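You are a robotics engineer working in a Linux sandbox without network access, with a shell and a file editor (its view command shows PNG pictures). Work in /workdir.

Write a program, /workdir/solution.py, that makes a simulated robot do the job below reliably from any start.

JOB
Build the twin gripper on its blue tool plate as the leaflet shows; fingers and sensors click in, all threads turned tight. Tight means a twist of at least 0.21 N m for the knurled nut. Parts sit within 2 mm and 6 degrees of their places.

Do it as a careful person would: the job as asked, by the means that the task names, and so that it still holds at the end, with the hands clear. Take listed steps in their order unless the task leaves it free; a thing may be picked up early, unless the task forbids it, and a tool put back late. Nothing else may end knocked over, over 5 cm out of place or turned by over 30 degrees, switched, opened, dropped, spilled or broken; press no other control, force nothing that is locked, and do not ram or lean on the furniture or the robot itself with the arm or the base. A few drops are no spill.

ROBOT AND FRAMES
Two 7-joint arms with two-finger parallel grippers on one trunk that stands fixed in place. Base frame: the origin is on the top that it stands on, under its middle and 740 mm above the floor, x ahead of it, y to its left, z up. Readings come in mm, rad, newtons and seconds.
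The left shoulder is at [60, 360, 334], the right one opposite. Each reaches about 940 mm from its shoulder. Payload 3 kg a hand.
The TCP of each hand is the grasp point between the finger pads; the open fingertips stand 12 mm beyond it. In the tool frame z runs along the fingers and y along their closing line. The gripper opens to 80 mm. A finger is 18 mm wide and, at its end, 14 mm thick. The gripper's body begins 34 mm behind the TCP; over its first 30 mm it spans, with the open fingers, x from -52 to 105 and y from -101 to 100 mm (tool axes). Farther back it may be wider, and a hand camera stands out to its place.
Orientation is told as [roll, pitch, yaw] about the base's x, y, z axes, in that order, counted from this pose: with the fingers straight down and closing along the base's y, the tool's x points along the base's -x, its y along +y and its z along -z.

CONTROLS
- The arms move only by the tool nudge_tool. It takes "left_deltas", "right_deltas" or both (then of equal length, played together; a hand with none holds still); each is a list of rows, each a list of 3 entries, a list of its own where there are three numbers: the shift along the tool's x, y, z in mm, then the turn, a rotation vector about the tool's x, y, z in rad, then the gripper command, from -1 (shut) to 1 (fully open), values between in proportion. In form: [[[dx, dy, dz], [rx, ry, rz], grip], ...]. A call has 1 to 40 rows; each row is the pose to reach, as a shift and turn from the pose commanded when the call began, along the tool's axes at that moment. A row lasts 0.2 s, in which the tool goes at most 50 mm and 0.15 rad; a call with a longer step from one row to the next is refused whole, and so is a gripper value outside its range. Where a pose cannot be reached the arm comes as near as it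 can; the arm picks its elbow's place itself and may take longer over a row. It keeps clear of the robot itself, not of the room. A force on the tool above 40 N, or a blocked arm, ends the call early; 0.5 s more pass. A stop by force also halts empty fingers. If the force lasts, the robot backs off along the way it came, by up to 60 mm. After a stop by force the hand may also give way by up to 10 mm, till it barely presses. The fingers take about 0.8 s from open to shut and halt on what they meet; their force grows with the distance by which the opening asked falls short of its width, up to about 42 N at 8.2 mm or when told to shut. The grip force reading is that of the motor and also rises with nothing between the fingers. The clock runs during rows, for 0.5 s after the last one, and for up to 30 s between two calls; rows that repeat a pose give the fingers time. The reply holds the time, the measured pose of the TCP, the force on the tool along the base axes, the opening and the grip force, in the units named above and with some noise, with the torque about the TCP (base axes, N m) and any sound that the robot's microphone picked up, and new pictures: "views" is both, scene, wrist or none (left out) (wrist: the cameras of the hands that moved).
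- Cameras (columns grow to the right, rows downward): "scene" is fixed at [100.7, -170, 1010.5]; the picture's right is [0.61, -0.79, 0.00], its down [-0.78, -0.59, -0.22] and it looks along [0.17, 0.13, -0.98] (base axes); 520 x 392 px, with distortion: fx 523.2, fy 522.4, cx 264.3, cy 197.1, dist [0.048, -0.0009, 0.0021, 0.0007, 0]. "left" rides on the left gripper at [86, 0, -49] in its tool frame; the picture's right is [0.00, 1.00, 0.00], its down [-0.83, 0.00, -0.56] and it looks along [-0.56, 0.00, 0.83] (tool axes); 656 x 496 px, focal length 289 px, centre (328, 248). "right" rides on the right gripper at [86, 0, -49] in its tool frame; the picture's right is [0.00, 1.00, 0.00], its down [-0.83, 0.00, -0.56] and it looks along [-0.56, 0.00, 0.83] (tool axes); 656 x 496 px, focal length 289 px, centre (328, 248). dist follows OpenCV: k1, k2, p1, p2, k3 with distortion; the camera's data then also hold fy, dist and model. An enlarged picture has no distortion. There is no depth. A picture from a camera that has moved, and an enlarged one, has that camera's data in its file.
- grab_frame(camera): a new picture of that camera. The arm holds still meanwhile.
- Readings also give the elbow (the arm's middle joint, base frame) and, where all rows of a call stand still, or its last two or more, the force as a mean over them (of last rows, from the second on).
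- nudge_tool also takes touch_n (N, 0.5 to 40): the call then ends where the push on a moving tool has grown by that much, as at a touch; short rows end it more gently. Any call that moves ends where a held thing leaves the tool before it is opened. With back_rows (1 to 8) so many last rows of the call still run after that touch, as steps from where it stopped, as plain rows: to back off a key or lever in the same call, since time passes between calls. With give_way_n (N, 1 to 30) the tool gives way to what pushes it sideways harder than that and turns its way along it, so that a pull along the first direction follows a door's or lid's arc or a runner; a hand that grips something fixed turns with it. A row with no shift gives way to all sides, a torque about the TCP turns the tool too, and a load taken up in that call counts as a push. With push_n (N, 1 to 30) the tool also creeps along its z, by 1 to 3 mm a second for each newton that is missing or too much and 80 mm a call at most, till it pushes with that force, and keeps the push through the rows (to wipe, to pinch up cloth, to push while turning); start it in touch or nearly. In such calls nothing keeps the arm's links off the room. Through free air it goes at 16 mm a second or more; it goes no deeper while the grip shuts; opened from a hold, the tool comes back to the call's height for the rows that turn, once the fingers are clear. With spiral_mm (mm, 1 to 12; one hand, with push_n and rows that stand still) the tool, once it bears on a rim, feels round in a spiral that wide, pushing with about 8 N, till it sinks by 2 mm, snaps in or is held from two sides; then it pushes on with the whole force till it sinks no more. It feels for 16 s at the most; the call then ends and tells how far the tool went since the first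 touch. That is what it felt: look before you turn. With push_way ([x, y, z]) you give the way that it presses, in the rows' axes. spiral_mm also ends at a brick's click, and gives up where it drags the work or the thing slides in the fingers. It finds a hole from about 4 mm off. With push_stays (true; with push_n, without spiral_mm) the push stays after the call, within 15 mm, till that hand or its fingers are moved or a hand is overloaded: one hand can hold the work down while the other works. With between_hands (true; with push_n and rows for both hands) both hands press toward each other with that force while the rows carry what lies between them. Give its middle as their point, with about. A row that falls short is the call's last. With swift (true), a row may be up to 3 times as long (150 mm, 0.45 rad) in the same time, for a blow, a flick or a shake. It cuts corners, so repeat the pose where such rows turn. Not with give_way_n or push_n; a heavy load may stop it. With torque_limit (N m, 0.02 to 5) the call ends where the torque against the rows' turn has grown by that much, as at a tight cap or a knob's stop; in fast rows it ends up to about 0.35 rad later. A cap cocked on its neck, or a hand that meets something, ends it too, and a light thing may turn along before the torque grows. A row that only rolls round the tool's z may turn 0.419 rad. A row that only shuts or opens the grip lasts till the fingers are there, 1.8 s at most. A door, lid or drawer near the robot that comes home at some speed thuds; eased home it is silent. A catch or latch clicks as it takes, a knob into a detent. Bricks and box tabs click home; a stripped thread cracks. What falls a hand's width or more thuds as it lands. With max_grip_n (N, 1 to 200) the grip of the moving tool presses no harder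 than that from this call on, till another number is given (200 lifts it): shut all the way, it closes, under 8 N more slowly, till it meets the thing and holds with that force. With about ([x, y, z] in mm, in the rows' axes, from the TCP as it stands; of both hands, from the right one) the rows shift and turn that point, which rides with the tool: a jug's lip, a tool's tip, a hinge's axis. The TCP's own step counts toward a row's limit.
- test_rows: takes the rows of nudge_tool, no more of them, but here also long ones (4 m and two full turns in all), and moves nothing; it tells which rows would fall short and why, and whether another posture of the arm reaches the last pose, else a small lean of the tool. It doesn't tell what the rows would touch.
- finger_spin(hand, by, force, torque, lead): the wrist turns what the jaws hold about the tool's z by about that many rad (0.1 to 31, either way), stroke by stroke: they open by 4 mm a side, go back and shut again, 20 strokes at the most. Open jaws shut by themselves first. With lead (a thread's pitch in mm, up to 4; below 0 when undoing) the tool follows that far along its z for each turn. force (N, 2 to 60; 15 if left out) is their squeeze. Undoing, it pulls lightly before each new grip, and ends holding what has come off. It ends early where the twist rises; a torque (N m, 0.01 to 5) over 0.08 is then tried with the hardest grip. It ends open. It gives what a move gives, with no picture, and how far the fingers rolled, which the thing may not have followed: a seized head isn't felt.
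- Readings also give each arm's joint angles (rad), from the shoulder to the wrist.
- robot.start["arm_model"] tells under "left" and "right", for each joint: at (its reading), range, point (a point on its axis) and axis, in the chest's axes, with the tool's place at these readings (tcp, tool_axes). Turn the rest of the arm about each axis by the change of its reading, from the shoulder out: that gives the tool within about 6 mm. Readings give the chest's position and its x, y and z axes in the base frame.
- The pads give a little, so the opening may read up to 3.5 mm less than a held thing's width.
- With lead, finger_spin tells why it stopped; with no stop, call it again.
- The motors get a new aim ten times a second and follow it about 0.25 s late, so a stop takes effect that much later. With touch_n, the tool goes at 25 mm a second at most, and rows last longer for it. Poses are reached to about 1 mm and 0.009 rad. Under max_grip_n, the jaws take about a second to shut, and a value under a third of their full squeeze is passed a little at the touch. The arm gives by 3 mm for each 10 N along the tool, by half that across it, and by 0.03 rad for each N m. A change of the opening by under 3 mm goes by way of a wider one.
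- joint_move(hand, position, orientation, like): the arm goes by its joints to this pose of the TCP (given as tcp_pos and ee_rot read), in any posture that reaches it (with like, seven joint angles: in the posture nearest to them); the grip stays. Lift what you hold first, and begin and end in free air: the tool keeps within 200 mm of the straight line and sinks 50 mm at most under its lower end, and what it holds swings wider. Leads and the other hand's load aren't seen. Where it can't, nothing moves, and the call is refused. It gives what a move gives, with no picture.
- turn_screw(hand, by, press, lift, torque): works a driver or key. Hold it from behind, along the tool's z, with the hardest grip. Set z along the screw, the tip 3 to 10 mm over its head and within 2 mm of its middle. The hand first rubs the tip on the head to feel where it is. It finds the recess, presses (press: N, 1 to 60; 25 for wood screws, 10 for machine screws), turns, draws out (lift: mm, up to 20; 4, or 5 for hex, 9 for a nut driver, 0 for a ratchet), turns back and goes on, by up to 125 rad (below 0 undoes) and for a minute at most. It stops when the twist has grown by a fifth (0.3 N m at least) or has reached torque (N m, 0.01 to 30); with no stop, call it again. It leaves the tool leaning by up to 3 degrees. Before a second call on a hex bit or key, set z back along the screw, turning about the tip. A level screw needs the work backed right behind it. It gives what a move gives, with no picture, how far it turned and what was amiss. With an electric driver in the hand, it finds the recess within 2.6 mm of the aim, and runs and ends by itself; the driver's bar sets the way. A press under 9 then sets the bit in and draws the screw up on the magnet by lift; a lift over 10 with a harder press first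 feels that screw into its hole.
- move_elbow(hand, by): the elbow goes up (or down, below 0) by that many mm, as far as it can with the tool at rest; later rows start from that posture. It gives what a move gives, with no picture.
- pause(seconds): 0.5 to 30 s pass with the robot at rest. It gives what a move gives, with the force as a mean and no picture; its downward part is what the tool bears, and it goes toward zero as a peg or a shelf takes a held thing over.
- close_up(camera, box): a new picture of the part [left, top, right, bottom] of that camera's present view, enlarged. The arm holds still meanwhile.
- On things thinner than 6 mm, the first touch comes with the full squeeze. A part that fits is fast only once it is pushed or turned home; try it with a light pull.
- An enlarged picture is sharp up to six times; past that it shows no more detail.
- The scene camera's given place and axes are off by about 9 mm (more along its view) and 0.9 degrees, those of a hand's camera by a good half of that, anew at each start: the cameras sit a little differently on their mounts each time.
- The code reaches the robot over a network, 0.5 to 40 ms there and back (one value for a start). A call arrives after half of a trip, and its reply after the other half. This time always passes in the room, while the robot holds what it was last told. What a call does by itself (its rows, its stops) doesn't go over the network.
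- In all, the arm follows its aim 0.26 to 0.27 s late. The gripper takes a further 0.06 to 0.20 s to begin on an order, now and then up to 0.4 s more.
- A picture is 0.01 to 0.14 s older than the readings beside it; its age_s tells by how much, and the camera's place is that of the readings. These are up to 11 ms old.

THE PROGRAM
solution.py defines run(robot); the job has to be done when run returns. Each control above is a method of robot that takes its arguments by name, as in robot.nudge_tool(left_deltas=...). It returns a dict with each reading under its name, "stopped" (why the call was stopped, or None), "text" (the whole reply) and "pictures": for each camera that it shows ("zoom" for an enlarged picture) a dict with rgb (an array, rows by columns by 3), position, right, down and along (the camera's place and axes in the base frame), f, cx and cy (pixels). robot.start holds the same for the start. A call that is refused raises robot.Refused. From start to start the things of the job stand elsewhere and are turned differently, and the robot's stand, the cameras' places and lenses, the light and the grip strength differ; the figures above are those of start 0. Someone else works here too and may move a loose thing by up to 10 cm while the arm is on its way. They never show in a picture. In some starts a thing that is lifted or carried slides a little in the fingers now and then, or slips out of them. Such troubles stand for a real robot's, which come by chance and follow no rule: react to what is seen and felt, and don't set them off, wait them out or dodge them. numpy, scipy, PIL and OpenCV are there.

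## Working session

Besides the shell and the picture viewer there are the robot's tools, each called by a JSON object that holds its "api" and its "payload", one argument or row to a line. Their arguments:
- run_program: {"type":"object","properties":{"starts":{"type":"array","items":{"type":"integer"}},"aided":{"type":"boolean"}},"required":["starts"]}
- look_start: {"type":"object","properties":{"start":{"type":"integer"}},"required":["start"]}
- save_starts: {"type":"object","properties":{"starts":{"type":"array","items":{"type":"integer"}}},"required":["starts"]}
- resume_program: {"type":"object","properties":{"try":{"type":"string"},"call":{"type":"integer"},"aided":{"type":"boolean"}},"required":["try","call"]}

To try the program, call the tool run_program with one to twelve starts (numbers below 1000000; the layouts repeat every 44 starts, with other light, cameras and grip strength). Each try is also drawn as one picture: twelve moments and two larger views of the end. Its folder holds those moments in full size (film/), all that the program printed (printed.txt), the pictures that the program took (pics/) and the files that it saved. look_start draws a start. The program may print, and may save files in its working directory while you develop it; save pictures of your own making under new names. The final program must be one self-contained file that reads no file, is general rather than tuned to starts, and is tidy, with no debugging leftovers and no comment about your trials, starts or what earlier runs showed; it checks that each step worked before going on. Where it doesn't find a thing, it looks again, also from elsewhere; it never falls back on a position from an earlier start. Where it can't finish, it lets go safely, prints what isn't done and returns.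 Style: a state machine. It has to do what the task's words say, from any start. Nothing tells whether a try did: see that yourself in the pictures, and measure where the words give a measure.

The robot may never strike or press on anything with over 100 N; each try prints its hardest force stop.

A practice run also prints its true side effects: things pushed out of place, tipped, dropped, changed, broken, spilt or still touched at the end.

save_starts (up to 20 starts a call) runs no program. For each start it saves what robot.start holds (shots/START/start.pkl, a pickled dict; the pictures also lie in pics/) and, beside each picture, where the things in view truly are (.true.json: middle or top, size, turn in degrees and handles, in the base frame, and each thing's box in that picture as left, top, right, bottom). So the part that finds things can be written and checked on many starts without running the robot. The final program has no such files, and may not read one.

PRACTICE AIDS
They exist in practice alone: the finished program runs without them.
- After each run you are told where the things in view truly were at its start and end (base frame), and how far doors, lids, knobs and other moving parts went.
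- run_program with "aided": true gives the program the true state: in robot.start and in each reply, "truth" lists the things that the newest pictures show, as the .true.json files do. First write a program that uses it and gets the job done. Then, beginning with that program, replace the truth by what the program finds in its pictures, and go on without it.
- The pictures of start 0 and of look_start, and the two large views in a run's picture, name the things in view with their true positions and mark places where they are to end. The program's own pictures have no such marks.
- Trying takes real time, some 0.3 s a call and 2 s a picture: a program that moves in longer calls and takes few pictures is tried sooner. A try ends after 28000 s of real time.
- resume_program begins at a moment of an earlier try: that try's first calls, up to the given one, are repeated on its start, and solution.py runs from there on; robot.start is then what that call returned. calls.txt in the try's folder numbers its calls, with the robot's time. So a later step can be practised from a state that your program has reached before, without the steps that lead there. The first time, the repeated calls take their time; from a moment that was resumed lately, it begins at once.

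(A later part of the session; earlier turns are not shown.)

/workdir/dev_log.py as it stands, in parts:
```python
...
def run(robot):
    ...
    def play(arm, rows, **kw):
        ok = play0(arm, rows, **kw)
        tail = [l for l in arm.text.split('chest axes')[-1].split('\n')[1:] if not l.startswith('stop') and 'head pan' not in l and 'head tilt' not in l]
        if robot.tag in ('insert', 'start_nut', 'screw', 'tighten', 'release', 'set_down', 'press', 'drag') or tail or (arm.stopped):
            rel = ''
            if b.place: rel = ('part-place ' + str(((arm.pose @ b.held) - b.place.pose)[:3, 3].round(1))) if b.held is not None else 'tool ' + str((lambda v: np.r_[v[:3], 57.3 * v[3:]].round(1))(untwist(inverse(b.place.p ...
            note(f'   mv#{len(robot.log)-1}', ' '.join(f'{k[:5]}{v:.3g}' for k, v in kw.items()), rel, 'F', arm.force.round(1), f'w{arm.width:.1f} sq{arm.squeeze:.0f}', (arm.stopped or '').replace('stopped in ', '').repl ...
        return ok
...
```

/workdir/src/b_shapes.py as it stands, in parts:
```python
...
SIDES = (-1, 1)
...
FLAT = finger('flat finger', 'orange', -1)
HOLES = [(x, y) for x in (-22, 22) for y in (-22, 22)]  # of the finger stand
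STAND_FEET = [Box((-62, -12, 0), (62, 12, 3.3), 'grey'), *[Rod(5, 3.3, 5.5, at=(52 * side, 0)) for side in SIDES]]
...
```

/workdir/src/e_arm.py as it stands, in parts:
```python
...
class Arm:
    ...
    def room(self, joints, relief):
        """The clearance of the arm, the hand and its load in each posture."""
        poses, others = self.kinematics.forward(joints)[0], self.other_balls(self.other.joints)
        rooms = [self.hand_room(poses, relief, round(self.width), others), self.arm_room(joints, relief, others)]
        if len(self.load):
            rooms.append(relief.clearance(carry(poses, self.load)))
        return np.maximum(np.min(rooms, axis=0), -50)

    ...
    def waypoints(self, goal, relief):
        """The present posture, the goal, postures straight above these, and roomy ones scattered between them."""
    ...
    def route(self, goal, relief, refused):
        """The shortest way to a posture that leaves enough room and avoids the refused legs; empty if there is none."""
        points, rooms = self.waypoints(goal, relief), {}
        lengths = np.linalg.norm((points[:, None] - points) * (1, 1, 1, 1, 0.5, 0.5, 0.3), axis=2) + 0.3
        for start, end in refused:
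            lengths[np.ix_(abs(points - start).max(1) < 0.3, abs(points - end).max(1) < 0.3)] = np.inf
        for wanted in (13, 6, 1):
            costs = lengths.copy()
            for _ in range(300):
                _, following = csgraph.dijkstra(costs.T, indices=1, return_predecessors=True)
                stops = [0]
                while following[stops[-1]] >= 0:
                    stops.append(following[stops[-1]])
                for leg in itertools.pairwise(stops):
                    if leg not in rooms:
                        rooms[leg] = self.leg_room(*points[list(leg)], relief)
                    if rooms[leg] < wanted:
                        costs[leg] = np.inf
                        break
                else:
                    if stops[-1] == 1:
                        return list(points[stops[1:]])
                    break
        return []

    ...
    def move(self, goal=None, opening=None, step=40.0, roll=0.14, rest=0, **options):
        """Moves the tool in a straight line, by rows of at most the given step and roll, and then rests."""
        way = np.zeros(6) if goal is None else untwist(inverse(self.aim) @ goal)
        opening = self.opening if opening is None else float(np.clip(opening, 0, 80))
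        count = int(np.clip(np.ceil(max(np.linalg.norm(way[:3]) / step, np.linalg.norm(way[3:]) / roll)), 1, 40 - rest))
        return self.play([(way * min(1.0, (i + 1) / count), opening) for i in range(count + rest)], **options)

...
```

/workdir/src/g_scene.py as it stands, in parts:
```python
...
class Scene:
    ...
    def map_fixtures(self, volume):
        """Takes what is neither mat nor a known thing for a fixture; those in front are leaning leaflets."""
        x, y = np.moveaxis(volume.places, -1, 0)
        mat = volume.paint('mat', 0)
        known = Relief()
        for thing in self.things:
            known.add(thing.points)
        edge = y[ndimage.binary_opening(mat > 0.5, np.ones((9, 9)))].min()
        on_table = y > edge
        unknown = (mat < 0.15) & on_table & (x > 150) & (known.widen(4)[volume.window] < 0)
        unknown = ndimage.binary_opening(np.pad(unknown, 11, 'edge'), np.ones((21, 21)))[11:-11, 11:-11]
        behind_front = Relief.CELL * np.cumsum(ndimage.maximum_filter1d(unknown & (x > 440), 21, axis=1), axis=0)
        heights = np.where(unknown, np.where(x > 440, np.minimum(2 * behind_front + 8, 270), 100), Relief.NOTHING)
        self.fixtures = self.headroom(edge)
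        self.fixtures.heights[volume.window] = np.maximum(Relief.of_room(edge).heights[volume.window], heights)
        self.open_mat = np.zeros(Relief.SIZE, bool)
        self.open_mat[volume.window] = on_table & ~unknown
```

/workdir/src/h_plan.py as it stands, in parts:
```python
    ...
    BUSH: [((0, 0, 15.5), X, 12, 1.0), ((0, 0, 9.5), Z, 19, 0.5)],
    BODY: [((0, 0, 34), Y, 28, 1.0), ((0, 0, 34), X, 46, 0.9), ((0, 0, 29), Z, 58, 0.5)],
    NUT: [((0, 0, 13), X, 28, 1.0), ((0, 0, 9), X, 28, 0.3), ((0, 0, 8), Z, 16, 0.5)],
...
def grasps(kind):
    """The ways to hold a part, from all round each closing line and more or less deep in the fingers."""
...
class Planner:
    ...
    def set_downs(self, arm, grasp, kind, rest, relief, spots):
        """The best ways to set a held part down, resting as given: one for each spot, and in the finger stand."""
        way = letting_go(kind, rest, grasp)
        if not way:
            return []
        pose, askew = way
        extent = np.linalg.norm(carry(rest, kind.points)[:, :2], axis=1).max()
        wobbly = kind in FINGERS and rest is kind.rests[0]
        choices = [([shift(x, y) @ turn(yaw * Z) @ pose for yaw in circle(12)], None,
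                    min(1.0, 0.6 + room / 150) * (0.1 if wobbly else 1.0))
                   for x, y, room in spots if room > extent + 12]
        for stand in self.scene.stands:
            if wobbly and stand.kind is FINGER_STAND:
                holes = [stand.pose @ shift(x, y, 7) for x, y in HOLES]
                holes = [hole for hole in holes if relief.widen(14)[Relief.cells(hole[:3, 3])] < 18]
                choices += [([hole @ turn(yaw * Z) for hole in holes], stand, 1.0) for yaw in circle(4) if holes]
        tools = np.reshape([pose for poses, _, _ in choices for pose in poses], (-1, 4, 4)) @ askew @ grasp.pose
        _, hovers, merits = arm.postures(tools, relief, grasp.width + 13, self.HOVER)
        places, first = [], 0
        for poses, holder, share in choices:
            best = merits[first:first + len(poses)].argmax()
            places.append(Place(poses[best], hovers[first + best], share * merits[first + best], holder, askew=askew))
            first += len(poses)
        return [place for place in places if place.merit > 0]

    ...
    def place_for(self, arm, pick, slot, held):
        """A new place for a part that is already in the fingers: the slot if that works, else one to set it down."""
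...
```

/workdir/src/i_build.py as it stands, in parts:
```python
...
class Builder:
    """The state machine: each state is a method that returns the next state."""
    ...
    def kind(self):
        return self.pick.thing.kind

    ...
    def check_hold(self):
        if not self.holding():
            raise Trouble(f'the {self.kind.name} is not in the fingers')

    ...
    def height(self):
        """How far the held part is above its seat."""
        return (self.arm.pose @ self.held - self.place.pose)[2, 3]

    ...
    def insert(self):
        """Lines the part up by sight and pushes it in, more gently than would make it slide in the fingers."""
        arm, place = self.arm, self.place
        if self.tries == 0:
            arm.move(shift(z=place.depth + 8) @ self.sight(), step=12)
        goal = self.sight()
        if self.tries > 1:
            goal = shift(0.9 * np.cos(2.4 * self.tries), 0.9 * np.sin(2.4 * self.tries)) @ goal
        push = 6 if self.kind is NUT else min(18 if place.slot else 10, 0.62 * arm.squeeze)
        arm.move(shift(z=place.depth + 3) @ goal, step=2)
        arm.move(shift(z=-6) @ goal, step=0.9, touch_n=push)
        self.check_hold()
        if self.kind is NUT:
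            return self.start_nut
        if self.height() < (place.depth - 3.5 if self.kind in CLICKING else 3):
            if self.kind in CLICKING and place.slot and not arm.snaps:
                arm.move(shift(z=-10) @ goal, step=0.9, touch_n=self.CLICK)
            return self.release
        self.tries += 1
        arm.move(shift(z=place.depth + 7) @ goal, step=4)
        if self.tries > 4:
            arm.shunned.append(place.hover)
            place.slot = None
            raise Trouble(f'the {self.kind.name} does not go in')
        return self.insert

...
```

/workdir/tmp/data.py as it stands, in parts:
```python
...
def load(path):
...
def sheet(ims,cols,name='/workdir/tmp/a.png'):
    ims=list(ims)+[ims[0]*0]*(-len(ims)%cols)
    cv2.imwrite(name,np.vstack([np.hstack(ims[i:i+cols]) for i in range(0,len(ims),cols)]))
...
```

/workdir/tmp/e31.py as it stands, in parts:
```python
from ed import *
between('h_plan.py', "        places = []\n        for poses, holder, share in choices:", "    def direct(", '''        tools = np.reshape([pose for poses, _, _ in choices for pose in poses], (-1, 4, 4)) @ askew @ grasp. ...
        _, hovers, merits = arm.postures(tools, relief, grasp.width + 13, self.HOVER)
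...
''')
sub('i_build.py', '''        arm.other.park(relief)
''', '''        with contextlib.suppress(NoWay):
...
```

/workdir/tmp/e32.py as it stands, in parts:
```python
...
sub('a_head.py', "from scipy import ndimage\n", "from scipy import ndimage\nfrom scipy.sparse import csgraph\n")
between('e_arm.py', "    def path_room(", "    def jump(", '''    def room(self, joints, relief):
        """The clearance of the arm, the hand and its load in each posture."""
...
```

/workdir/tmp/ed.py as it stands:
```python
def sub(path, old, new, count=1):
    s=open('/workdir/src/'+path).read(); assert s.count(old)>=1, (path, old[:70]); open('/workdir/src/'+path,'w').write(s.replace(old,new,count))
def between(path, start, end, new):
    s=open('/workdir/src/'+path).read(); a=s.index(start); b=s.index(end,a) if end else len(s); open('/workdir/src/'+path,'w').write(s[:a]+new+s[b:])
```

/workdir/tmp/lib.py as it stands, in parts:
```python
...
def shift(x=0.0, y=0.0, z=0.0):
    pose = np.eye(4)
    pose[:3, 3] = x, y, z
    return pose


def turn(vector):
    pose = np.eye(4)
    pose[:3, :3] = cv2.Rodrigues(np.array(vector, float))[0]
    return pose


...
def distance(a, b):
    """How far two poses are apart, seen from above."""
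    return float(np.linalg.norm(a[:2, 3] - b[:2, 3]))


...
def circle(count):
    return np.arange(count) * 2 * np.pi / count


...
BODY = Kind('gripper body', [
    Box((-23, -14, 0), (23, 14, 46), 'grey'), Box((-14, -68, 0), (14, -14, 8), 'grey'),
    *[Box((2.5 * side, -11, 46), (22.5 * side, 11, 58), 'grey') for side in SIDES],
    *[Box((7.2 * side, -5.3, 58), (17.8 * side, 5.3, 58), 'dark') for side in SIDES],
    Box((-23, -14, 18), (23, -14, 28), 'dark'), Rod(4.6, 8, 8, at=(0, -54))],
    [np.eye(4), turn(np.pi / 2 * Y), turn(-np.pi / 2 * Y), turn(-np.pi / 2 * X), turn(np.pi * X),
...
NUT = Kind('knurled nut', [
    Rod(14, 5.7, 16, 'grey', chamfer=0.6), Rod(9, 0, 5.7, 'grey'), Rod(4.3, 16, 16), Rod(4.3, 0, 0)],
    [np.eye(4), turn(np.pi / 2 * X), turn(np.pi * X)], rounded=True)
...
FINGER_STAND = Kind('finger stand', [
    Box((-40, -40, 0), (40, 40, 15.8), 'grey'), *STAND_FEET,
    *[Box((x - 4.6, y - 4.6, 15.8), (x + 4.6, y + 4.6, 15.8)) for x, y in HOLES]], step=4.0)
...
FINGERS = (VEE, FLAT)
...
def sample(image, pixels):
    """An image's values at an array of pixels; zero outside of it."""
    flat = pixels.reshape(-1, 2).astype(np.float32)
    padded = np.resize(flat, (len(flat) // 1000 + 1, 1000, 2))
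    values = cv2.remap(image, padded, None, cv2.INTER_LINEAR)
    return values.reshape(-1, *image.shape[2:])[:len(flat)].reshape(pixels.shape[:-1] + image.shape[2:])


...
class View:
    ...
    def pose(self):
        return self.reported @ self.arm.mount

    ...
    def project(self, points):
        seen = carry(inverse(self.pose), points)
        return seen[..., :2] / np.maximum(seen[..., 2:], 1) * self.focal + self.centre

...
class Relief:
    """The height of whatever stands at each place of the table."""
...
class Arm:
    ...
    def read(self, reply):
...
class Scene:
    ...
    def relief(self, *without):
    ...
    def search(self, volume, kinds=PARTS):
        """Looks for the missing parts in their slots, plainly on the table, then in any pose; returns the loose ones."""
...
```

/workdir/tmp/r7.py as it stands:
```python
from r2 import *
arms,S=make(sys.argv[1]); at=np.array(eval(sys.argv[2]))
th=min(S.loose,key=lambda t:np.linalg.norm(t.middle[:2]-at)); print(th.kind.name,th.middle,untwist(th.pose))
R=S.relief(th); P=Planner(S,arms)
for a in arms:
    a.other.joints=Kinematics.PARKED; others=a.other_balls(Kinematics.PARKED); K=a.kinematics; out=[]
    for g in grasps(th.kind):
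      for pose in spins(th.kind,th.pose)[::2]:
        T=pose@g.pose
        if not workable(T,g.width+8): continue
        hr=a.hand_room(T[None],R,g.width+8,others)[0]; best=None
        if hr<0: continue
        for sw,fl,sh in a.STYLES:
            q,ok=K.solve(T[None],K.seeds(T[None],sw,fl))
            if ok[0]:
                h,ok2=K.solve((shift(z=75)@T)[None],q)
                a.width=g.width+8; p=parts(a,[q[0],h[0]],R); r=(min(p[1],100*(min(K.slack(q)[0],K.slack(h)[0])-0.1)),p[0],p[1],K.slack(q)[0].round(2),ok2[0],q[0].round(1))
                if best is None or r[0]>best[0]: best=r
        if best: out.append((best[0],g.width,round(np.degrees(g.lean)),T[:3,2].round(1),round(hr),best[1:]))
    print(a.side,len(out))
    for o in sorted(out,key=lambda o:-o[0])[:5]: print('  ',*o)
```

View /workdir/tmp/a.png

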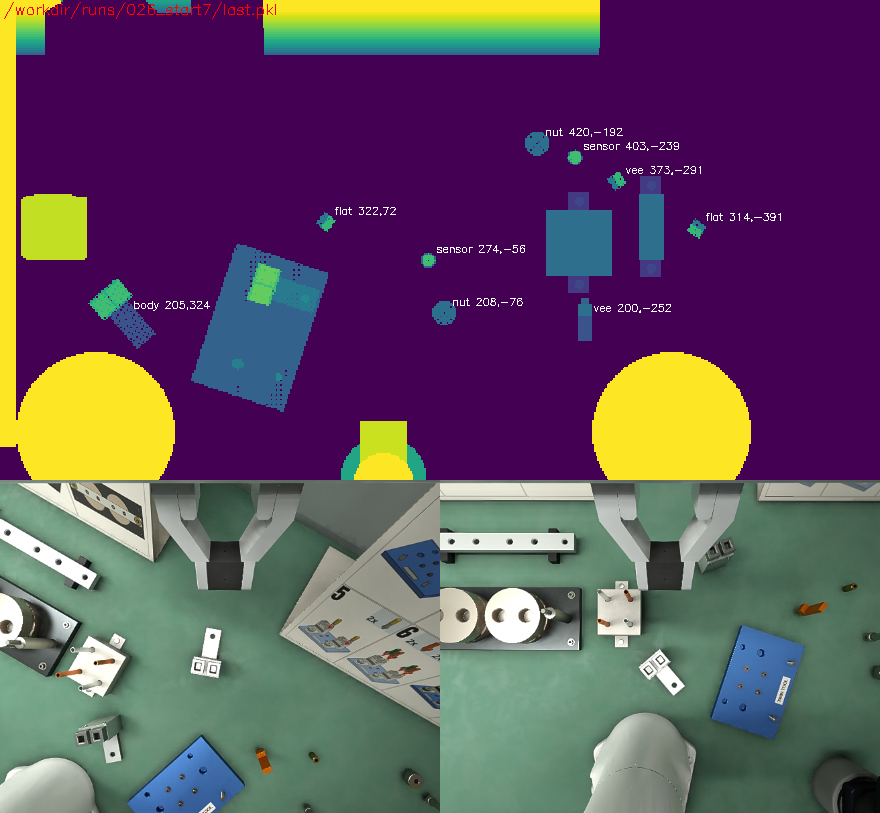

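```bash
cd /workdir/tmp; cat > t50.py <<'EOF'
from data import *
arms,views,T=load('026_start7')
m=pickle.load(open('/workdir/runs/026_start7/mounts.pkl','rb'))
for s in m: arms[s].mount=m[s]
V=[v for v in views if v.tag=='survey' and v.arm.side=='left']
ims=[]
for z in (30,60,75,90,105):
    x,y=np.meshgrid(np.arange(480,220,-1.),np.arange(640,340,-1.),indexing='ij'); P=np.dstack([x,y,0*x+z])
    a,b=[sample(v.rgb,v.project(P))[...,::-1] for v in V[1:3]]
    im=(a//2+b//2).copy(); cv2.putText(im,str(z),(5,20),0,.7,(0,0,255),2); ims.append(im)
sheet(ims,3)
EOF
python t50.py
```

```text
(no output)
```

View /workdir/tmp/a.png

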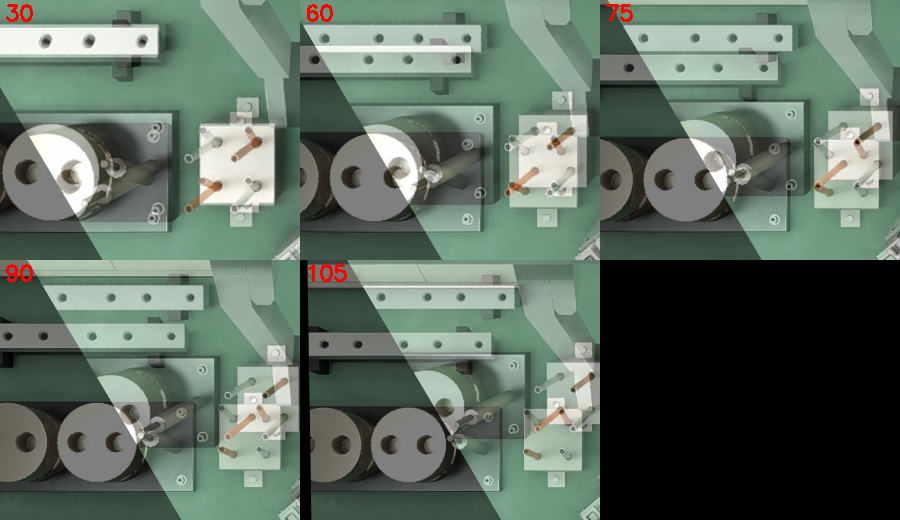

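```bash
cd /workdir/tmp; python - <<'EOF'
from ed import *
sub('g_scene.py','''        heights = np.where(unknown, np.where(x > 440, np.minimum(2 * behind_front + 8, 270), 100), Relief.NOTHING)
''','''        patches = ndimage.label(unknown)[0]
        lengths = [0] + [Relief.CELL * max(patches[box].shape) for box in ndimage.find_objects(patches)]
        tops = np.clip(0.87 * np.take(lengths, patches), 73, 110)
        heights = np.where(unknown, np.where(x > 440, np.minimum(2 * behind_front + 8, 270), tops), Relief.NOTHING)
''')
sub('g_scene.py','''"""Takes what is neither mat nor a known thing for a fixture; those in front are leaning leaflets."""''',
 '''"""Takes what is neither mat nor a known thing for a fixture: in front a leaflet, else nearly as tall as long."""''')
import pickle,numpy as np
d=pickle.load(open('/workdir/runs/026_start7/last.pkl','rb')); d['heights'][d['heights']==100]=73; pickle.dump(d,open('/workdir/tmp/scenes/7b.pkl','wb'))
EOF
python r7.py 7b 205,324 | sed 's/np.float64//g'; timeout 300 python sim.py 7b | tail -1
```

```text
gripper body [204.75 323.65  29.  ] [225.17 341.31   0.     0.     0.    -0.86]
left 7
   -6.188109771144826 46 15 [-0.2 -0.2 -1. ] 2 ('hrel', np.float32(2.0), (0.26), np.True_, array([-0.1,  0.3, -0.2,  2.8, -2.5, -0.3, -3.3]))
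   -6.8421423122435625 46 15 [-0.2 -0.2 -1. ] 4 ('hrel', np.float32(4.0), (0.25), np.True_, array([-0.1,  0.3, -0.2,  2.8, -2.5, -0.3, -3.3]))
   -6.999999999999998 28 15 [-0.2  0.2 -1. ] 1 ('hrel', np.float32(1.0), (0.17), np.False_, array([ 1.2,  0.6, -1.1,  2.8, -2.2, -0.4, -1.7]))
   -6.999999999999998 28 15 [-0.2  0.2 -1. ] 3 ('hrel', np.float32(3.0), (0.16), np.False_, array([ 1.2,  0.6, -1.1,  2.8, -2.2, -0.4, -1.7]))
   -6.999999999999998 28 15 [-0.2  0.2 -1. ] 1 ('hrel', np.float32(1.0), (0.17), np.False_, array([ 1.2,  0.6, -1.1,  2.8, -2.2, -0.4,  1.4]))
right 7
   3.0 28 15 [-0.2  0.2 -1. ] 3 ('hrel', np.float32(3.0), (0.87), np.True_, array([ 1.2,  0.9,  0.1,  1.6,  0.2,  0.6, -1.2]))
   1.0 28 15 [-0.2  0.2 -1. ] 1 ('hrel', np.float32(1.0), (0.87), np.True_, array([ 1.2,  0.9,  0.1,  1.6,  0.2,  0.6, -1.2]))
   -5.0 28 15 [-0.2  0.2 -1. ] 1 ('loth', (-5.0), (0.16), np.True_, array([1.2, 0.9, 0.1, 1.6, 0.3, 0.6, 1.9]))
   -5.0 28 15 [-0.2  0.2 -1. ] 2 ('loth', (-5.0), (0.16), np.True_, array([1.2, 0.9, 0.1, 1.6, 0.3, 0.6, 1.9]))
   -5.0 46 15 [-0.2 -0.2 -1. ] 2 ('loth', (-5.0), (0.38), np.True_, array([ 1. ,  1.2,  0.5,  1.1, -0.4,  1.2,  0.7]))
7b 95s/29s/5s rbod>setL15:7/100|32 rbod:97/57|12 rnut:84/36s60|11 DRAG[ 38. -13.] rnut:45/33s60|22 rsen:99/63|22 rsen:92/61|12 rfla:59/100|11 rvee:37/75|11 rflaL30:52/32|11 lvee>setL98:24/82|222 rvee>standL75:14/81|222 lveeL15:79/29|121
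```

```bash
cd /workdir/tmp; python - <<'EOF'
from ed import *
sub('h_plan.py',"""    BODY: [((0, 0, 34), Y, 28, 1.0), ((0, 0, 34), X, 46, 0.9), ((0, 0, 29), Z, 58, 0.5)],""",
"""    BODY: [((0, 0, 34), Y, 28, 1.0), ((0, 0, 34), X, 46, 0.9), ((0, 0, 43), Y, 28, 0.3), ((0, 0, 43), X, 46, 0.3),
           ((0, 0, 29), Z, 58, 0.5)],""")
sub('i_build.py','''        push = 6 if self.kind is NUT else min(18 if place.slot else 10, 0.62 * arm.squeeze)
        arm.move(shift(z=place.depth + 3) @ goal, step=2)
        arm.move(shift(z=-6) @ goal, step=0.9, touch_n=push)
        self.check_hold()
''','''        push = 6 if self.kind is NUT else min(18, 0.62 * arm.squeeze)
        arm.move(shift(z=place.depth + 3) @ goal, step=2)
        arm.move(shift(z=-6) @ goal, step=0.9, touch_n=push if place.slot else 5)
        if not place.slot and 3 < self.height() < place.depth + 3:  # unlike the plate, the stand does not give way
            arm.move(rest=2, push_n=10, push_way=(-arm.aim[2, :3]).tolist(), spiral_mm=2)
        self.check_hold()
''')
sub('i_build.py','''        if self.tries > 4:
            arm.shunned''','''        if self.tries > 4 or too_high:
            arm.shunned''')
sub('i_build.py','''        self.tries += 1
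        arm.move(shift(z=place.depth + 7) @ goal, step=4)
''','''        self.tries += 1
        too_high = self.height() > place.depth + 5
        arm.move(shift(z=place.depth + 7) @ goal if not too_high else shift(z=10) @ arm.aim, step=4)
''')
sub('e_arm.py','''        points, rooms = self.waypoints(goal, relief), {}
''','''        if self.room(goal[None], relief)[0] < -10:
            return []
        points, rooms = self.waypoints(goal, relief), {}
''')
EOF
cd ..; cat > exp27.py <<'EOF'


def choose(self):
    sc, P = self.scene, self.planner
    if self.held is not None:
        self.place = P.place_for(self.arm, self.pick, None, self.held); return self.deliver if self.place else self.give_up
    self.moves += 1; self.tries = 0
    if self.moves > 9: return self.finish
    stand = [s for s in sc.stands if s.kind is FINGER_STAND][0]
    rng = np.random.default_rng(self.moves + int(abs(stand.pose[0, 3]) * 10))
    for _ in range(30):
        lean = rng.choice([0, 15, 30, 45, 68, 68, 75]); best = None
        things = sorted([t for t in sc.loose if t.kind in FINGERS and t.pose[2, 2] > 0.9], key=lambda t: distance(t.pose, stand.pose))
        thing = things[0]; relief = sc.relief(thing)
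        picks = P.picks(thing, relief, [g for g in grasps(thing.kind) if abs(np.degrees(g.lean) - lean) < 2 and g.merit > 0.55 and g.width < 20])
        for pick in picks[:4]:
            for place in P.set_downs(pick.arm, pick.grasp, thing.kind, thing.kind.rests[0], relief, []):
                if place.holder and place.merit > 0.5 and pick.merit > 0.02:
                    self.pick, self.place = pick, place
                    return self.approach
    return self.finish
Builder.choose = choose
EOF
python build.py exp27.py dev_record.py dev_log.py
```

```text
2405 lines
```

{"api": "run_program", "payload": {
  "starts": [0,14,5,9],
  "aided": true
}}

```text
start 0: the program ran to its end; ended at 147 s after 70 calls; force stops 0; side effects: tg vee0 is still touched; picture: runs/027_start0/film.png
truly, at the start (base frame, mm): tool plate middle [330.0, -79.0, 14.0], turned -84.0 degrees; centring bush middle [449.0, -141.0, 10.0], turned -103.0 degrees; gripper body middle [140.0, 127.0, 29.0], turned 112.0 degrees; centring bush middle [481.0, 68.0, 10.0], turned -164.0 degrees; gripper body middle [379.0, 146.0, 29.0], turned 93.0 degrees; knurled nut middle [113.0, -68.0, 8.0], turned -145.0 degrees; vee finger middle [297.0, -308.0, 27.0], turned -135.0 degrees; flat finger middle [475.0, -211.0, 27.0], turned 79.0 degrees; sleeve sensor middle [199.0, -53.0, 29.0], turned 160.0 degrees; knurled nut middle [259.0, 119.0, 8.0], turned -48.0 degrees; vee finger middle [287.0, -414.0, 27.0], turned -153.0 degrees; flat finger middle [124.0, -11.0, 27.0], turned 6.0 degrees; sleeve sensor middle [196.0, -305.0, 29.0], turned 109.0 degrees; leaflet middle [612.0, -107.0, 133.0], turned -90.0 degrees; copper sleeve middle [337.0, 385.0, 39.0],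 turned 90.0 degrees; aluminium sleeve middle [293.0, 385.0, 39.0], turned 90.0 degrees
truly, at the end (base frame, mm): tool plate middle [330.0, -79.0, 14.0], turned -84.0 degrees; centring bush middle [449.0, -141.0, 10.0], turned -103.0 degrees; gripper body middle [140.0, 127.0, 29.0], turned 112.0 degrees; centring bush middle [481.0, 68.0, 10.0], turned -164.0 degrees; gripper body middle [379.0, 146.0, 29.0], turned 93.0 degrees; knurled nut middle [113.0, -68.0, 8.0], turned -145.0 degrees; vee finger middle [272.0, -267.0, 42.0], turned 1.0 degrees; flat finger middle [475.0, -211.0, 27.0], turned 79.0 degrees; vee finger middle [287.0, -414.0, 27.0], turned -153.0 degrees; flat finger middle [124.0, -11.0, 27.0], turned 6.0 degrees; sleeve sensor middle [196.0, -305.0, 29.0], turned 109.0 degrees; leaflet middle [612.0, -107.0, 133.0], turned -90.0 degrees
l[:70] for l in tail])
                                                        ^^^^^^^
TypeError: unsupported format string passed to list.__format__

filled 0 moves 1 troubles 0 real=171 cpu=37

start 14: the program ran to its end; ended at 121 s after 57 calls; force stops 0; side effects: tg flat0 is still touched; picture: runs/027_start14/film.png
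truly, at the start (base frame, mm): tool plate middle [353.0, -53.0, 14.0], turned -133.0 degrees; centring bush middle [539.0, 188.0, 10.0], turned -54.0 degrees; gripper body middle [138.0, -13.0, 29.0], turned 46.0 degrees; centring bush middle [468.0, 163.0, 10.0], turned -99.0 degrees; gripper body middle [159.0, 116.0, 29.0], turned -166.0 degrees; knurled nut middle [464.0, 106.0, 8.0], turned 21.0 degrees; vee finger middle [373.0, -196.0, 8.0], turned 110.0 degrees; flat finger middle [115.0, -220.0, 27.0], turned 134.0 degrees; sleeve sensor middle [125.0, -136.0, 29.0], turned -43.0 degrees; knurled nut middle [366.0, 164.0, 8.0], turned 97.0 degrees; vee finger middle [214.0, -52.0, 27.0], turned -138.0 degrees; flat finger middle [264.0, 95.0, 27.0], turned 152.0 degrees; sleeve sensor middle [170.0, -218.0, 29.0], turned -147.0 degrees; leaflet middle [618.0, -80.0, 133.0], turned -90.0 degrees
truly, at the end (base frame, mm): tool plate middle [353.0, -53.0, 14.0], turned -133.0 degrees; centring bush middle [539.0, 188.0, 10.0], turned -54.0 degrees; gripper body middle [138.0, -13.0, 29.0], turned 46.0 degrees; centring bush middle [468.0, 163.0, 10.0], turned -99.0 degrees; gripper body middle [159.0, 116.0, 29.0], turned -166.0 degrees; knurled nut middle [464.0, 106.0, 8.0], turned 21.0 degrees; vee finger middle [373.0, -196.0, 8.0], turned 110.0 degrees; flat finger middle [274.0, -223.0, 41.0], turned 1.0 degrees; sleeve sensor middle [125.0, -136.0, 29.0], turned -43.0 degrees; knurled nut middle [366.0, 164.0, 8.0], turned 97.0 degrees; vee finger middle [214.0, -52.0, 27.0], turned -138.0 degrees; flat finger middle [264.0, 95.0, 27.0], turned 152.0 degrees; sleeve sensor middle [170.0, -218.0, 29.0], turned -147.0 degrees; leaflet middle [618.0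, -80.0, 133.0], turned -90.0 degrees
l[:70] for l in tail])
                                                        ^^^^^^^
TypeError: unsupported format string passed to list.__format__

filled 0 moves 1 troubles 0 real=134 cpu=31

start 5: the program ran to its end; ended at 124 s after 58 calls; force stops 0; side effects: tg vee1 is still touched; picture: runs/027_start5/film.png
truly, at the start (base frame, mm): tool plate middle [425.0, -67.0, 14.0], turned 86.0 degrees; centring bush middle [371.0, 235.0, 10.0], turned -54.0 degrees; gripper body middle [304.0, 205.0, 29.0], turned 158.0 degrees; centring bush middle [273.0, 6.0, 10.0], turned -10.0 degrees; gripper body middle [151.0, 93.0, 29.0], turned 93.0 degrees; knurled nut middle [140.0, -184.0, 8.0], turned -85.0 degrees; vee finger middle [255.0, -299.0, 8.0], turned -73.0 degrees; flat finger middle [260.0, -57.0, 27.0], turned 24.0 degrees; sleeve sensor middle [247.0, -154.0, 29.0], turned -76.0 degrees; knurled nut middle [409.0, 145.0, 8.0], turned -86.0 degrees; vee finger middle [137.0, -253.0, 27.0], turned 60.0 degrees; flat finger middle [387.0, -394.0, 27.0], turned -122.0 degrees; sleeve sensor middle [267.0, -107.0, 29.0], turned -70.0 degrees; leaflet middle [614.0, -64.0, 133.0], turned -89.0 degrees; copper sleeve middle [337.0, 385.0, 39.0], turned 90.0 degrees
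truly, at the end (base frame, mm): tool plate middle [425.0, -67.0, 14.0], turned 86.0 degrees; gripper body middle [304.0, 205.0, 29.0], turned 158.0 degrees; centring bush middle [273.0, 6.0, 10.0], turned -10.0 degrees; gripper body middle [151.0, 93.0, 29.0], turned 93.0 degrees; knurled nut middle [140.0, -184.0, 8.0], turned -85.0 degrees; vee finger middle [255.0, -299.0, 8.0], turned -73.0 degrees; flat finger middle [260.0, -57.0, 27.0], turned 24.0 degrees; sleeve sensor middle [247.0, -154.0, 29.0], turned -76.0 degrees; knurled nut middle [409.0, 145.0, 8.0], turned -86.0 degrees; vee finger middle [316.0, -223.0, 42.0], turned 2.0 degrees; flat finger middle [387.0, -394.0, 27.0], turned -122.0 degrees; sleeve sensor middle [267.0, -107.0, 29.0], turned -70.0 degrees; leaflet middle [614.0, -64.0, 133.0], turned -89.0 degrees
l[:70] for l in tail])
                                                        ^^^^^^^
TypeError: unsupported format string passed to list.__format__

filled 0 moves 1 troubles 0 real=129 cpu=31

start 9: the program ran to its end; ended at 143 s after 68 calls; force stops 0; side effects: tg flat0 is still touched; picture: runs/027_start9/film.png
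truly, at the start (base frame, mm): tool plate middle [426.0, 97.0, 14.0], turned 88.0 degrees; centring bush middle [331.0, 201.0, 10.0], turned -178.0 degrees; gripper body middle [308.0, -103.0, 29.0], turned 12.0 degrees; centring bush middle [168.0, 60.0, 10.0], turned -101.0 degrees; gripper body middle [187.0, 151.0, 29.0], turned -67.0 degrees; knurled nut middle [394.0, -179.0, 8.0], turned 174.0 degrees; vee finger middle [455.0, -114.0, 27.0], turned -117.0 degrees; flat finger middle [221.0, -151.0, 27.0], turned -129.0 degrees; sleeve sensor middle [414.0, -87.0, 29.0], turned 64.0 degrees; knurled nut middle [179.0, -44.0, 8.0], turned -75.0 degrees; vee finger middle [295.0, -382.0, 8.0], turned 173.0 degrees; flat finger middle [515.0, -287.0, 27.0], turned -157.0 degrees; sleeve sensor middle [462.0, -76.0, 29.0], turned 15.0 degrees; leaflet middle [612.0, -47.0, 133.0], turned -92.0 degrees
truly, at the end (base frame, mm): tool plate middle [426.0, 97.0, 14.0], turned 88.0 degrees; centring bush middle [331.0, 201.0, 10.0], turned -178.0 degrees; gripper body middle [308.0, -103.0, 29.0], turned 12.0 degrees; knurled nut middle [394.0, -179.0, 8.0], turned 174.0 degrees; vee finger middle [455.0, -114.0, 27.0], turned -117.0 degrees; flat finger middle [319.0, -222.0, 42.0], turned 180.0 degrees; sleeve sensor middle [414.0, -87.0, 29.0], turned 64.0 degrees; knurled nut middle [179.0, -44.0, 8.0], turned -75.0 degrees; vee finger middle [295.0, -382.0, 8.0], turned 173.0 degrees; flat finger middle [515.0, -287.0, 27.0], turned -157.0 degrees; sleeve sensor middle [462.0, -76.0, 29.0], turned 15.0 degrees; leaflet middle [612.0, -47.0, 133.0], turned -92.0 degrees
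l[:70] for l in tail])
                                                        ^^^^^^^
TypeError: unsupported format string passed to list.__format__

filled 0 moves 1 troubles 0 real=169 cpu=58
```

```bash
cd /workdir; sed -i "s/for k, v in kw.items()), rel/for k, v in kw.items() if k != 'push_way'), rel/" dev_log.py; python - <<'EOF'
import pickle
for s in (0,14,5,9):
    log=pickle.load(open(f'/workdir/runs/027_start{s}/log.pkl','rb'))
    n,kw,r,tag=log[-1]; side='left' if 'left_deltas' in kw else 'right'
    print(s,{k:v for k,v in kw.items() if 'deltas' not in k},log[-2][2][side+'_tcp_pos'],r[side+'_tcp_pos'],r[side+'_force'],r['t']-log[-2][2]['t'],r['stopped'],[l for l in r['text'].split('\n') if not l.startswith(('left_','right_','chest','t:'))])
EOF
grep -h PLAN runs/027*/log.txt | cut -c1-90;  grep -h touch5 runs/027*/log.txt | cut -c1-90
```

```text
0 {'push_n': 10, 'push_way': [-0.006259413255648166, -0.0018813628641750017, 0.9999786398816068], 'spiral_mm': 2} [275.6, -266.3, 66.3] [275.3, -267.2, 65.3] [-1.7, 4.9, 9.0] 17.099999999999994 None ["left joints allow a turn about the tool's z of: [5.411, -1.222]", 'the left tool went since the first touch: [-0.1, -0.5, -0.7]']
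14 {'push_n': 10, 'push_way': [0.25818123226343304, -5.8550719535789925e-05, 0.9660965002931893], 'spiral_mm': 2} [270.2, -224.9, 64.7] [269.9, -225.0, 63.8] [-1.3, -1.6, 7.5] 17.099999999999994 None ["left joints allow a turn about the tool's z of: [0.698, -5.76]", 'the left tool went since the first touch: [-0.1, 0.2, -0.9]']
5 {'push_n': 10, 'push_way': [0.6544156346134137, -0.0023384887802741458, 0.7561314096397185], 'spiral_mm': 2} [325.1, -224.9, 64.3] [325.7, -222.7, 60.6] [1.6, 1.0, 8.4] 17.099999999999994 None ["left joints allow a turn about the tool's z of: [1.92, -4.712]", 'the left tool went since the first touch: [0.1, 2.5, -3.6]']
9 {'push_n': 10, 'push_way': [-0.0011149242939766997, -0.0008028321231036762, 0.999999056201755], 'spiral_mm': 2} [322.9, -223.7, 53.8] [323.3, -221.6, 53.0] [0.2, 1.3, -0.1] 5.5 stopped in row 3 (left hand): it sank and bears again, or is held from two sides; the commanded pose is now the measured one ["left joints allow a turn about the tool's z of: [2.094, -4.538]", 'the left tool went since the first touch: [0.3, 1.9, -0.8]', 'stopped in row 3 (left hand): it sank and bears again, or is held from two sides; the commanded pose is now the measured one']
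   PLAN left vee finger at [ 296. -307.   26.] up1.0 lean 0 w16 open 29 m0.79 q[ 1.2  0.7 
   PLAN left flat finger at [ 115. -220.   26.] up1.0 lean 15 w8 open 21 m0.32 q[ 0.8  0.5
   PLAN left vee finger at [ 137. -254.   26.] up1.0 lean 45 w16 open 29 m0.11 q[ 0.5  0.7
   PLAN left flat finger at [ 220. -150.   26.] up1.0 lean 0 w16 open 29 m1.00 q[ 1.3  0.3
   mv#69 touch5 part-place [0.1 0.6 7.6] F [ 0.4 -0.2  0.5] w15.2 sq42 row 9 (left): touch
   mv#56 touch5 part-place [1.1 0.5 8.6] F [-1.1 -0.3 -0.1] w7.6 sq31 row 7 (left): touch 
   mv#57 touch5 part-place [-0.1 -1.   9.9] F [0.1 0.9 1. ] w15.4 sq25 row 5 (left): touch
   mv#67 touch5 part-place [-0.2 -0.5  8.6] F [-0.1 -0.2  0.7] w15.4 sq27 row 5 (left): to
```

```bash
cd /workdir; python - <<'EOF'
import pickle,glob,re,numpy as np
for f in sorted(glob.glob('/workdir/runs/026*/log.txt')):
    L=open(f).read().split('\n'); log=None; stand=False
    for i,l in enumerate(L):
        if 'PLAN' in l: stand='-> stand' in l; last=None
        m=re.search(r'mv#(\d+) touch10 part-place \[(.*?)\]',l)
        if m and stand:
            log=log or pickle.load(open(f.replace('log.txt','log.pkl'),'rb')); c=int(m[1]); z=float(m[2].split()[2])
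            for j in range(c,c-5,-1):
                if log[j][0]=='grab_frame': break
            side=log[j][1]['camera']; tcp=np.array(log[c][2][side+'_tcp_pos'])
            t=min([t for t in log[j][2]['truth'] if 'finger' in t['name']],key=lambda t:np.linalg.norm(t['centre']-tcp),default=None)
            key=(t['name'][:4],round(t['yaw']/90)*90,np.round(np.array(t['centre'][:2])/10),z<3) if t else None
            if str(key)!=last and t: print(f.split('/')[-2][9:],t['name'][:4],t['yaw'],t['centre'][:2],z,end=' | ' if z>3 else '  IN\n')
            last=str(key)
EOF
```

```text
1 flat -90.0 [317.0, -322.0] -0.4  IN
14 flat 90.0 [275.0, -267.0] 8.8 | 14 flat 90.0 [274.0, -266.0] 0.5  IN
14 vee  -179.0 [273.0, -267.0] 7.9 | 14 vee  90.0 [317.0, -267.0] 6.0 | 14 vee  90.0 [317.0, -266.0] 0.3  IN
14 vee  0.0 [316.0, -267.0] 8.4 | 14 vee  90.0 [317.0, -267.0] 0.7  IN
14 vee  0.0 [316.0, -268.0] 7.6 | 14 vee  0.0 [317.0, -265.0] 7.5 | 14 vee  90.0 [317.0, -268.0] -0.5  IN
14 vee  -180.0 [273.0, -267.0] 9.1 | 14 vee  180.0 [273.0, -269.0] 7.5 | 14 vee  -180.0 [273.0, -267.0] 8.3 | 14 vee  90.0 [272.0, -266.0] 0.1  IN
14 vee  180.0 [271.0, -223.0] 8.1 | 14 vee  -180.0 [272.0, -223.0] 7.8 | 14 vee  90.0 [273.0, -266.0] -0.2  IN
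14 vee  -1.0 [320.0, -266.0] 7.9 | 14 vee  90.0 [273.0, -266.0] 7.5 | 14 vee  90.0 [273.0, -265.0] 0.4  IN
14 vee  179.0 [272.0, -222.0] 8.2 | 14 vee  90.0 [273.0, -264.0] 0.5  IN
24 vee  -179.0 [316.0, -267.0] 8.2 | 24 vee  -180.0 [317.0, -265.0] 9.1 | 24 vee  -180.0 [316.0, -268.0] 8.1 | 24 vee  90.0 [272.0, -222.0] 0.3  IN
24 flat -89.0 [272.0, -267.0] 6.4 | 24 flat -90.0 [273.0, -267.0] 1.4  IN
26 flat -90.0 [275.0, -266.0] 7.8 | 26 flat -90.0 [273.0, -268.0] 0.2  IN
3 vee  0.0 [274.0, -323.0] 55.7 | 3 vee  0.0 [275.0, -366.0] 49.5 | 3 vee  0.0 [274.0, -366.0] 50.1 | 3 vee  90.0 [317.0, -322.0] 7.1 | 3 vee  90.0 [317.0, -322.0] 0.1  IN
3 vee  0.0 [317.0, -366.0] 7.5 | 3 vee  90.0 [316.0, -323.0] -0.2  IN
3 vee  0.0 [318.0, -366.0] 8.8 | 3 vee  0.0 [317.0, -365.0] 8.7 | 3 vee  0.0 [317.0, -366.0] 8.9 | 3 vee  0.0 [317.0, -365.0] 8.6 | 3 vee  90.0 [317.0, -323.0] 0.6  IN
3 flat 0.0 [274.0, -323.0] 8.4 | 3 flat -89.0 [318.0, -367.0] 6.3 | 3 flat -89.0 [317.0, -367.0] 0.3  IN
5 vee  1.0 [274.0, -223.0] 7.9 | 5 vee  0.0 [275.0, -224.0] 8.9 | 5 vee  90.0 [317.0, -266.0] 0.0  IN
5 vee  -180.0 [316.0, -220.0] 8.7 | 5 vee  180.0 [318.0, -223.0] 7.8 | 5 vee  -90.0 [269.0, -269.0] -1.2  IN
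9 flat 0.0 [319.0, -224.0] 9.8 | 9 flat 180.0 [316.0, -266.0] 8.8 | 9 flat 180.0 [316.0, -265.0] 8.0 | 9 flat 180.0 [316.0, -267.0] 9.7 | 9 flat 90.0 [317.0, -221.0] 0.6  IN
9 vee  -180.0 [273.0, -224.0] 6.1 | 
```

```bash
cd /workdir/tmp; python - <<'EOF'
from ed import *
sub('i_build.py','''        arm.move(shift(z=-6) @ goal, step=0.9, touch_n=push if place.slot else 5)
        if not place.slot and 3 < self.height() < place.depth + 3:  # unlike the plate, the stand does not give way
            arm.move(rest=2, push_n=10, push_way=(-arm.aim[2, :3]).tolist(), spiral_mm=2)
''','''        arm.move(shift(z=-6) @ goal, step=0.9, touch_n=push)
''')
sub('h_plan.py',"choices += [([hole @ turn(yaw * Z) for hole in holes], stand, 1.0) for yaw in circle(4) if holes]",
"choices += [([hole @ turn(side * np.pi / 2 * Z) for hole in holes], stand, 1.0) for side in SIDES if holes]")
sub('b_shapes.py',"# of the finger stand","# of the finger stand; a peg fits them only crosswise")
EOF
cd ..
for s in 1 5 24; do grep -E 'LOST|stock|not in the fingers|left the tool' runs/026_start$s/log.txt | cut -c1-230 | uniq | head -12; done
```

```text
== take_stock call 42 t=65 real=59 cpu=5
   stock plate0.93 nut0.92 nut0.85 sensor0.83 sensor0.83 flat0.83 body0.82 vee0.82 bush0.82 body0.80 bush0.80 vee0.79 flat0.78 stand0.92 stand0.89 missing []
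   !! deliver: the knurled nut is not in the fingers
   mv#140  tool [-150.8   80.3  -55.5    0.     0.    91.4] F [-0.1  0.   0.5] w0.2 sq20 row 1 (left): the held thing left the tool; the co
   stock plate0.92 nut0.92 sensor0.63 sensor0.83 flat0.83 vee0.82 vee0.79 flat0.78 nut0.90 stand0.92 stand0.89 missing []
== take_stock call 44 t=57 real=54 cpu=4
   stock plate0.92 nut0.93 nut0.88 sensor0.86 body0.86 vee0.85 sensor0.84 bush0.83 body0.83 flat0.82 vee0.80 bush0.79 flat0.79 stand0.92 stand0.93 missing []
   mv#90  part-place [-46.1 251.   72.4] F [ 0.1 -0.8 -0.2] w0.2 sq20 row 4 (left): the held thing left the tool; the co
   !! deliver: the centring bush is not in the fingers
   stock plate0.94 nut0.93 nut0.88 sensor0.86 body0.86 vee0.85 sensor0.84 body0.83 flat0.82 vee0.80 flat0.79 bush0.68 stand0.92 stand0.93 missing []
   stock plate0.94 nut0.93 nut0.88 sensor0.86 body0.86 vee0.85 sensor0.84 body0.83 flat0.82 vee0.80 flat0.79 bush0.82 stand0.92 stand0.93 missing []
   LOST centring bush [454. 292.   6.] true [450.0, 296.0, 6.0] tilt 90
   stock plate0.94 nut0.93 nut0.88 sensor0.86 body0.86 vee0.85 sensor0.84 body0.83 flat0.82 vee0.80 flat0.79 bush0.69 stand0.92 stand0.93 missing []
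   stock plate0.94 nut0.93 nut0.88 sensor0.86 body0.86 vee0.85 sensor0.84 body0.83 flat0.82 vee0.80 flat0.79 bush0.84 stand0.92 stand0.93 missing []
   mv#145  part-place [-1.5 -0.7 10.7] F [-0.1 -0.2 -0.6] w0.0 sq19 row 4 (left): the held thing left the tool; the co
   !! set_down: the centring bush is not in the fingers
   mv#147  tool [ 14.5   1.7   1.6  -0.4 -15.3   0. ] F [ 0.2 -0.1  0.2] w0.0 sq20 row 1 (left): the held thing left the tool; the co
== take_stock call 46 t=62 real=54 cpu=4
   stock plate0.94 nut0.84 sensor0.84 vee0.84 sensor0.83 vee0.83 nut0.82 body0.81 flat0.81 bush0.81 body0.80 bush0.78 flat0.77 stand0.92 stand0.92 missing []
   !! deliver: stopped (left hand): the held thing left the tool; the commanded pose is now the measured one
   stock plate0.94 nut0.84 sensor0.84 vee0.84 sensor0.83 vee0.83 nut0.82 body0.81 flat0.81 body0.80 flat0.77 stand0.92 stand0.92 missing ['centring bush']
   stock plate0.94 nut0.84 sensor0.84 vee0.84 sensor0.83 vee0.83 nut0.82 body0.81 flat0.81 body0.80 flat0.77 bush0.61 stand0.92 stand0.92 missing []
   stock plate0.94 nut0.84 sensor0.84 vee0.84 sensor0.83 vee0.83 nut0.82 body0.81 flat0.81 body0.80 flat0.77 bush0.83 stand0.92 stand0.92 missing []
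   !! deliver: stopped (left hand): the held thing left the tool; the commanded pose is now the measured one
   stock plate0.94 nut0.84 sensor0.84 vee0.84 sensor0.83 vee0.83 nut0.82 body0.81 flat0.81 body0.80 flat0.77 bush0.65 stand0.92 stand0.92 missing []
   stock plate0.94 nut0.84 sensor0.84 vee0.84 sensor0.83 vee0.83 nut0.82 body0.81 flat0.81 body0.80 flat0.77 bush0.80 stand0.92 stand0.92 missing []
   !! set_down: the centring bush is not in the fingers
   mv#196  tool [ 13.6   1.3   0.3   0.  -15.4   0.1] F [0.9 0.4 0.7] w0.0 sq32 row 1 (left): the held thing left the tool; the co
   stock plate0.94 nut0.84 sensor0.84 vee0.84 sensor0.83 vee0.83 nut0.82 body0.81 flat0.81 body0.80 flat0.77 bush0.67 stand0.92 stand0.92 missing []
```

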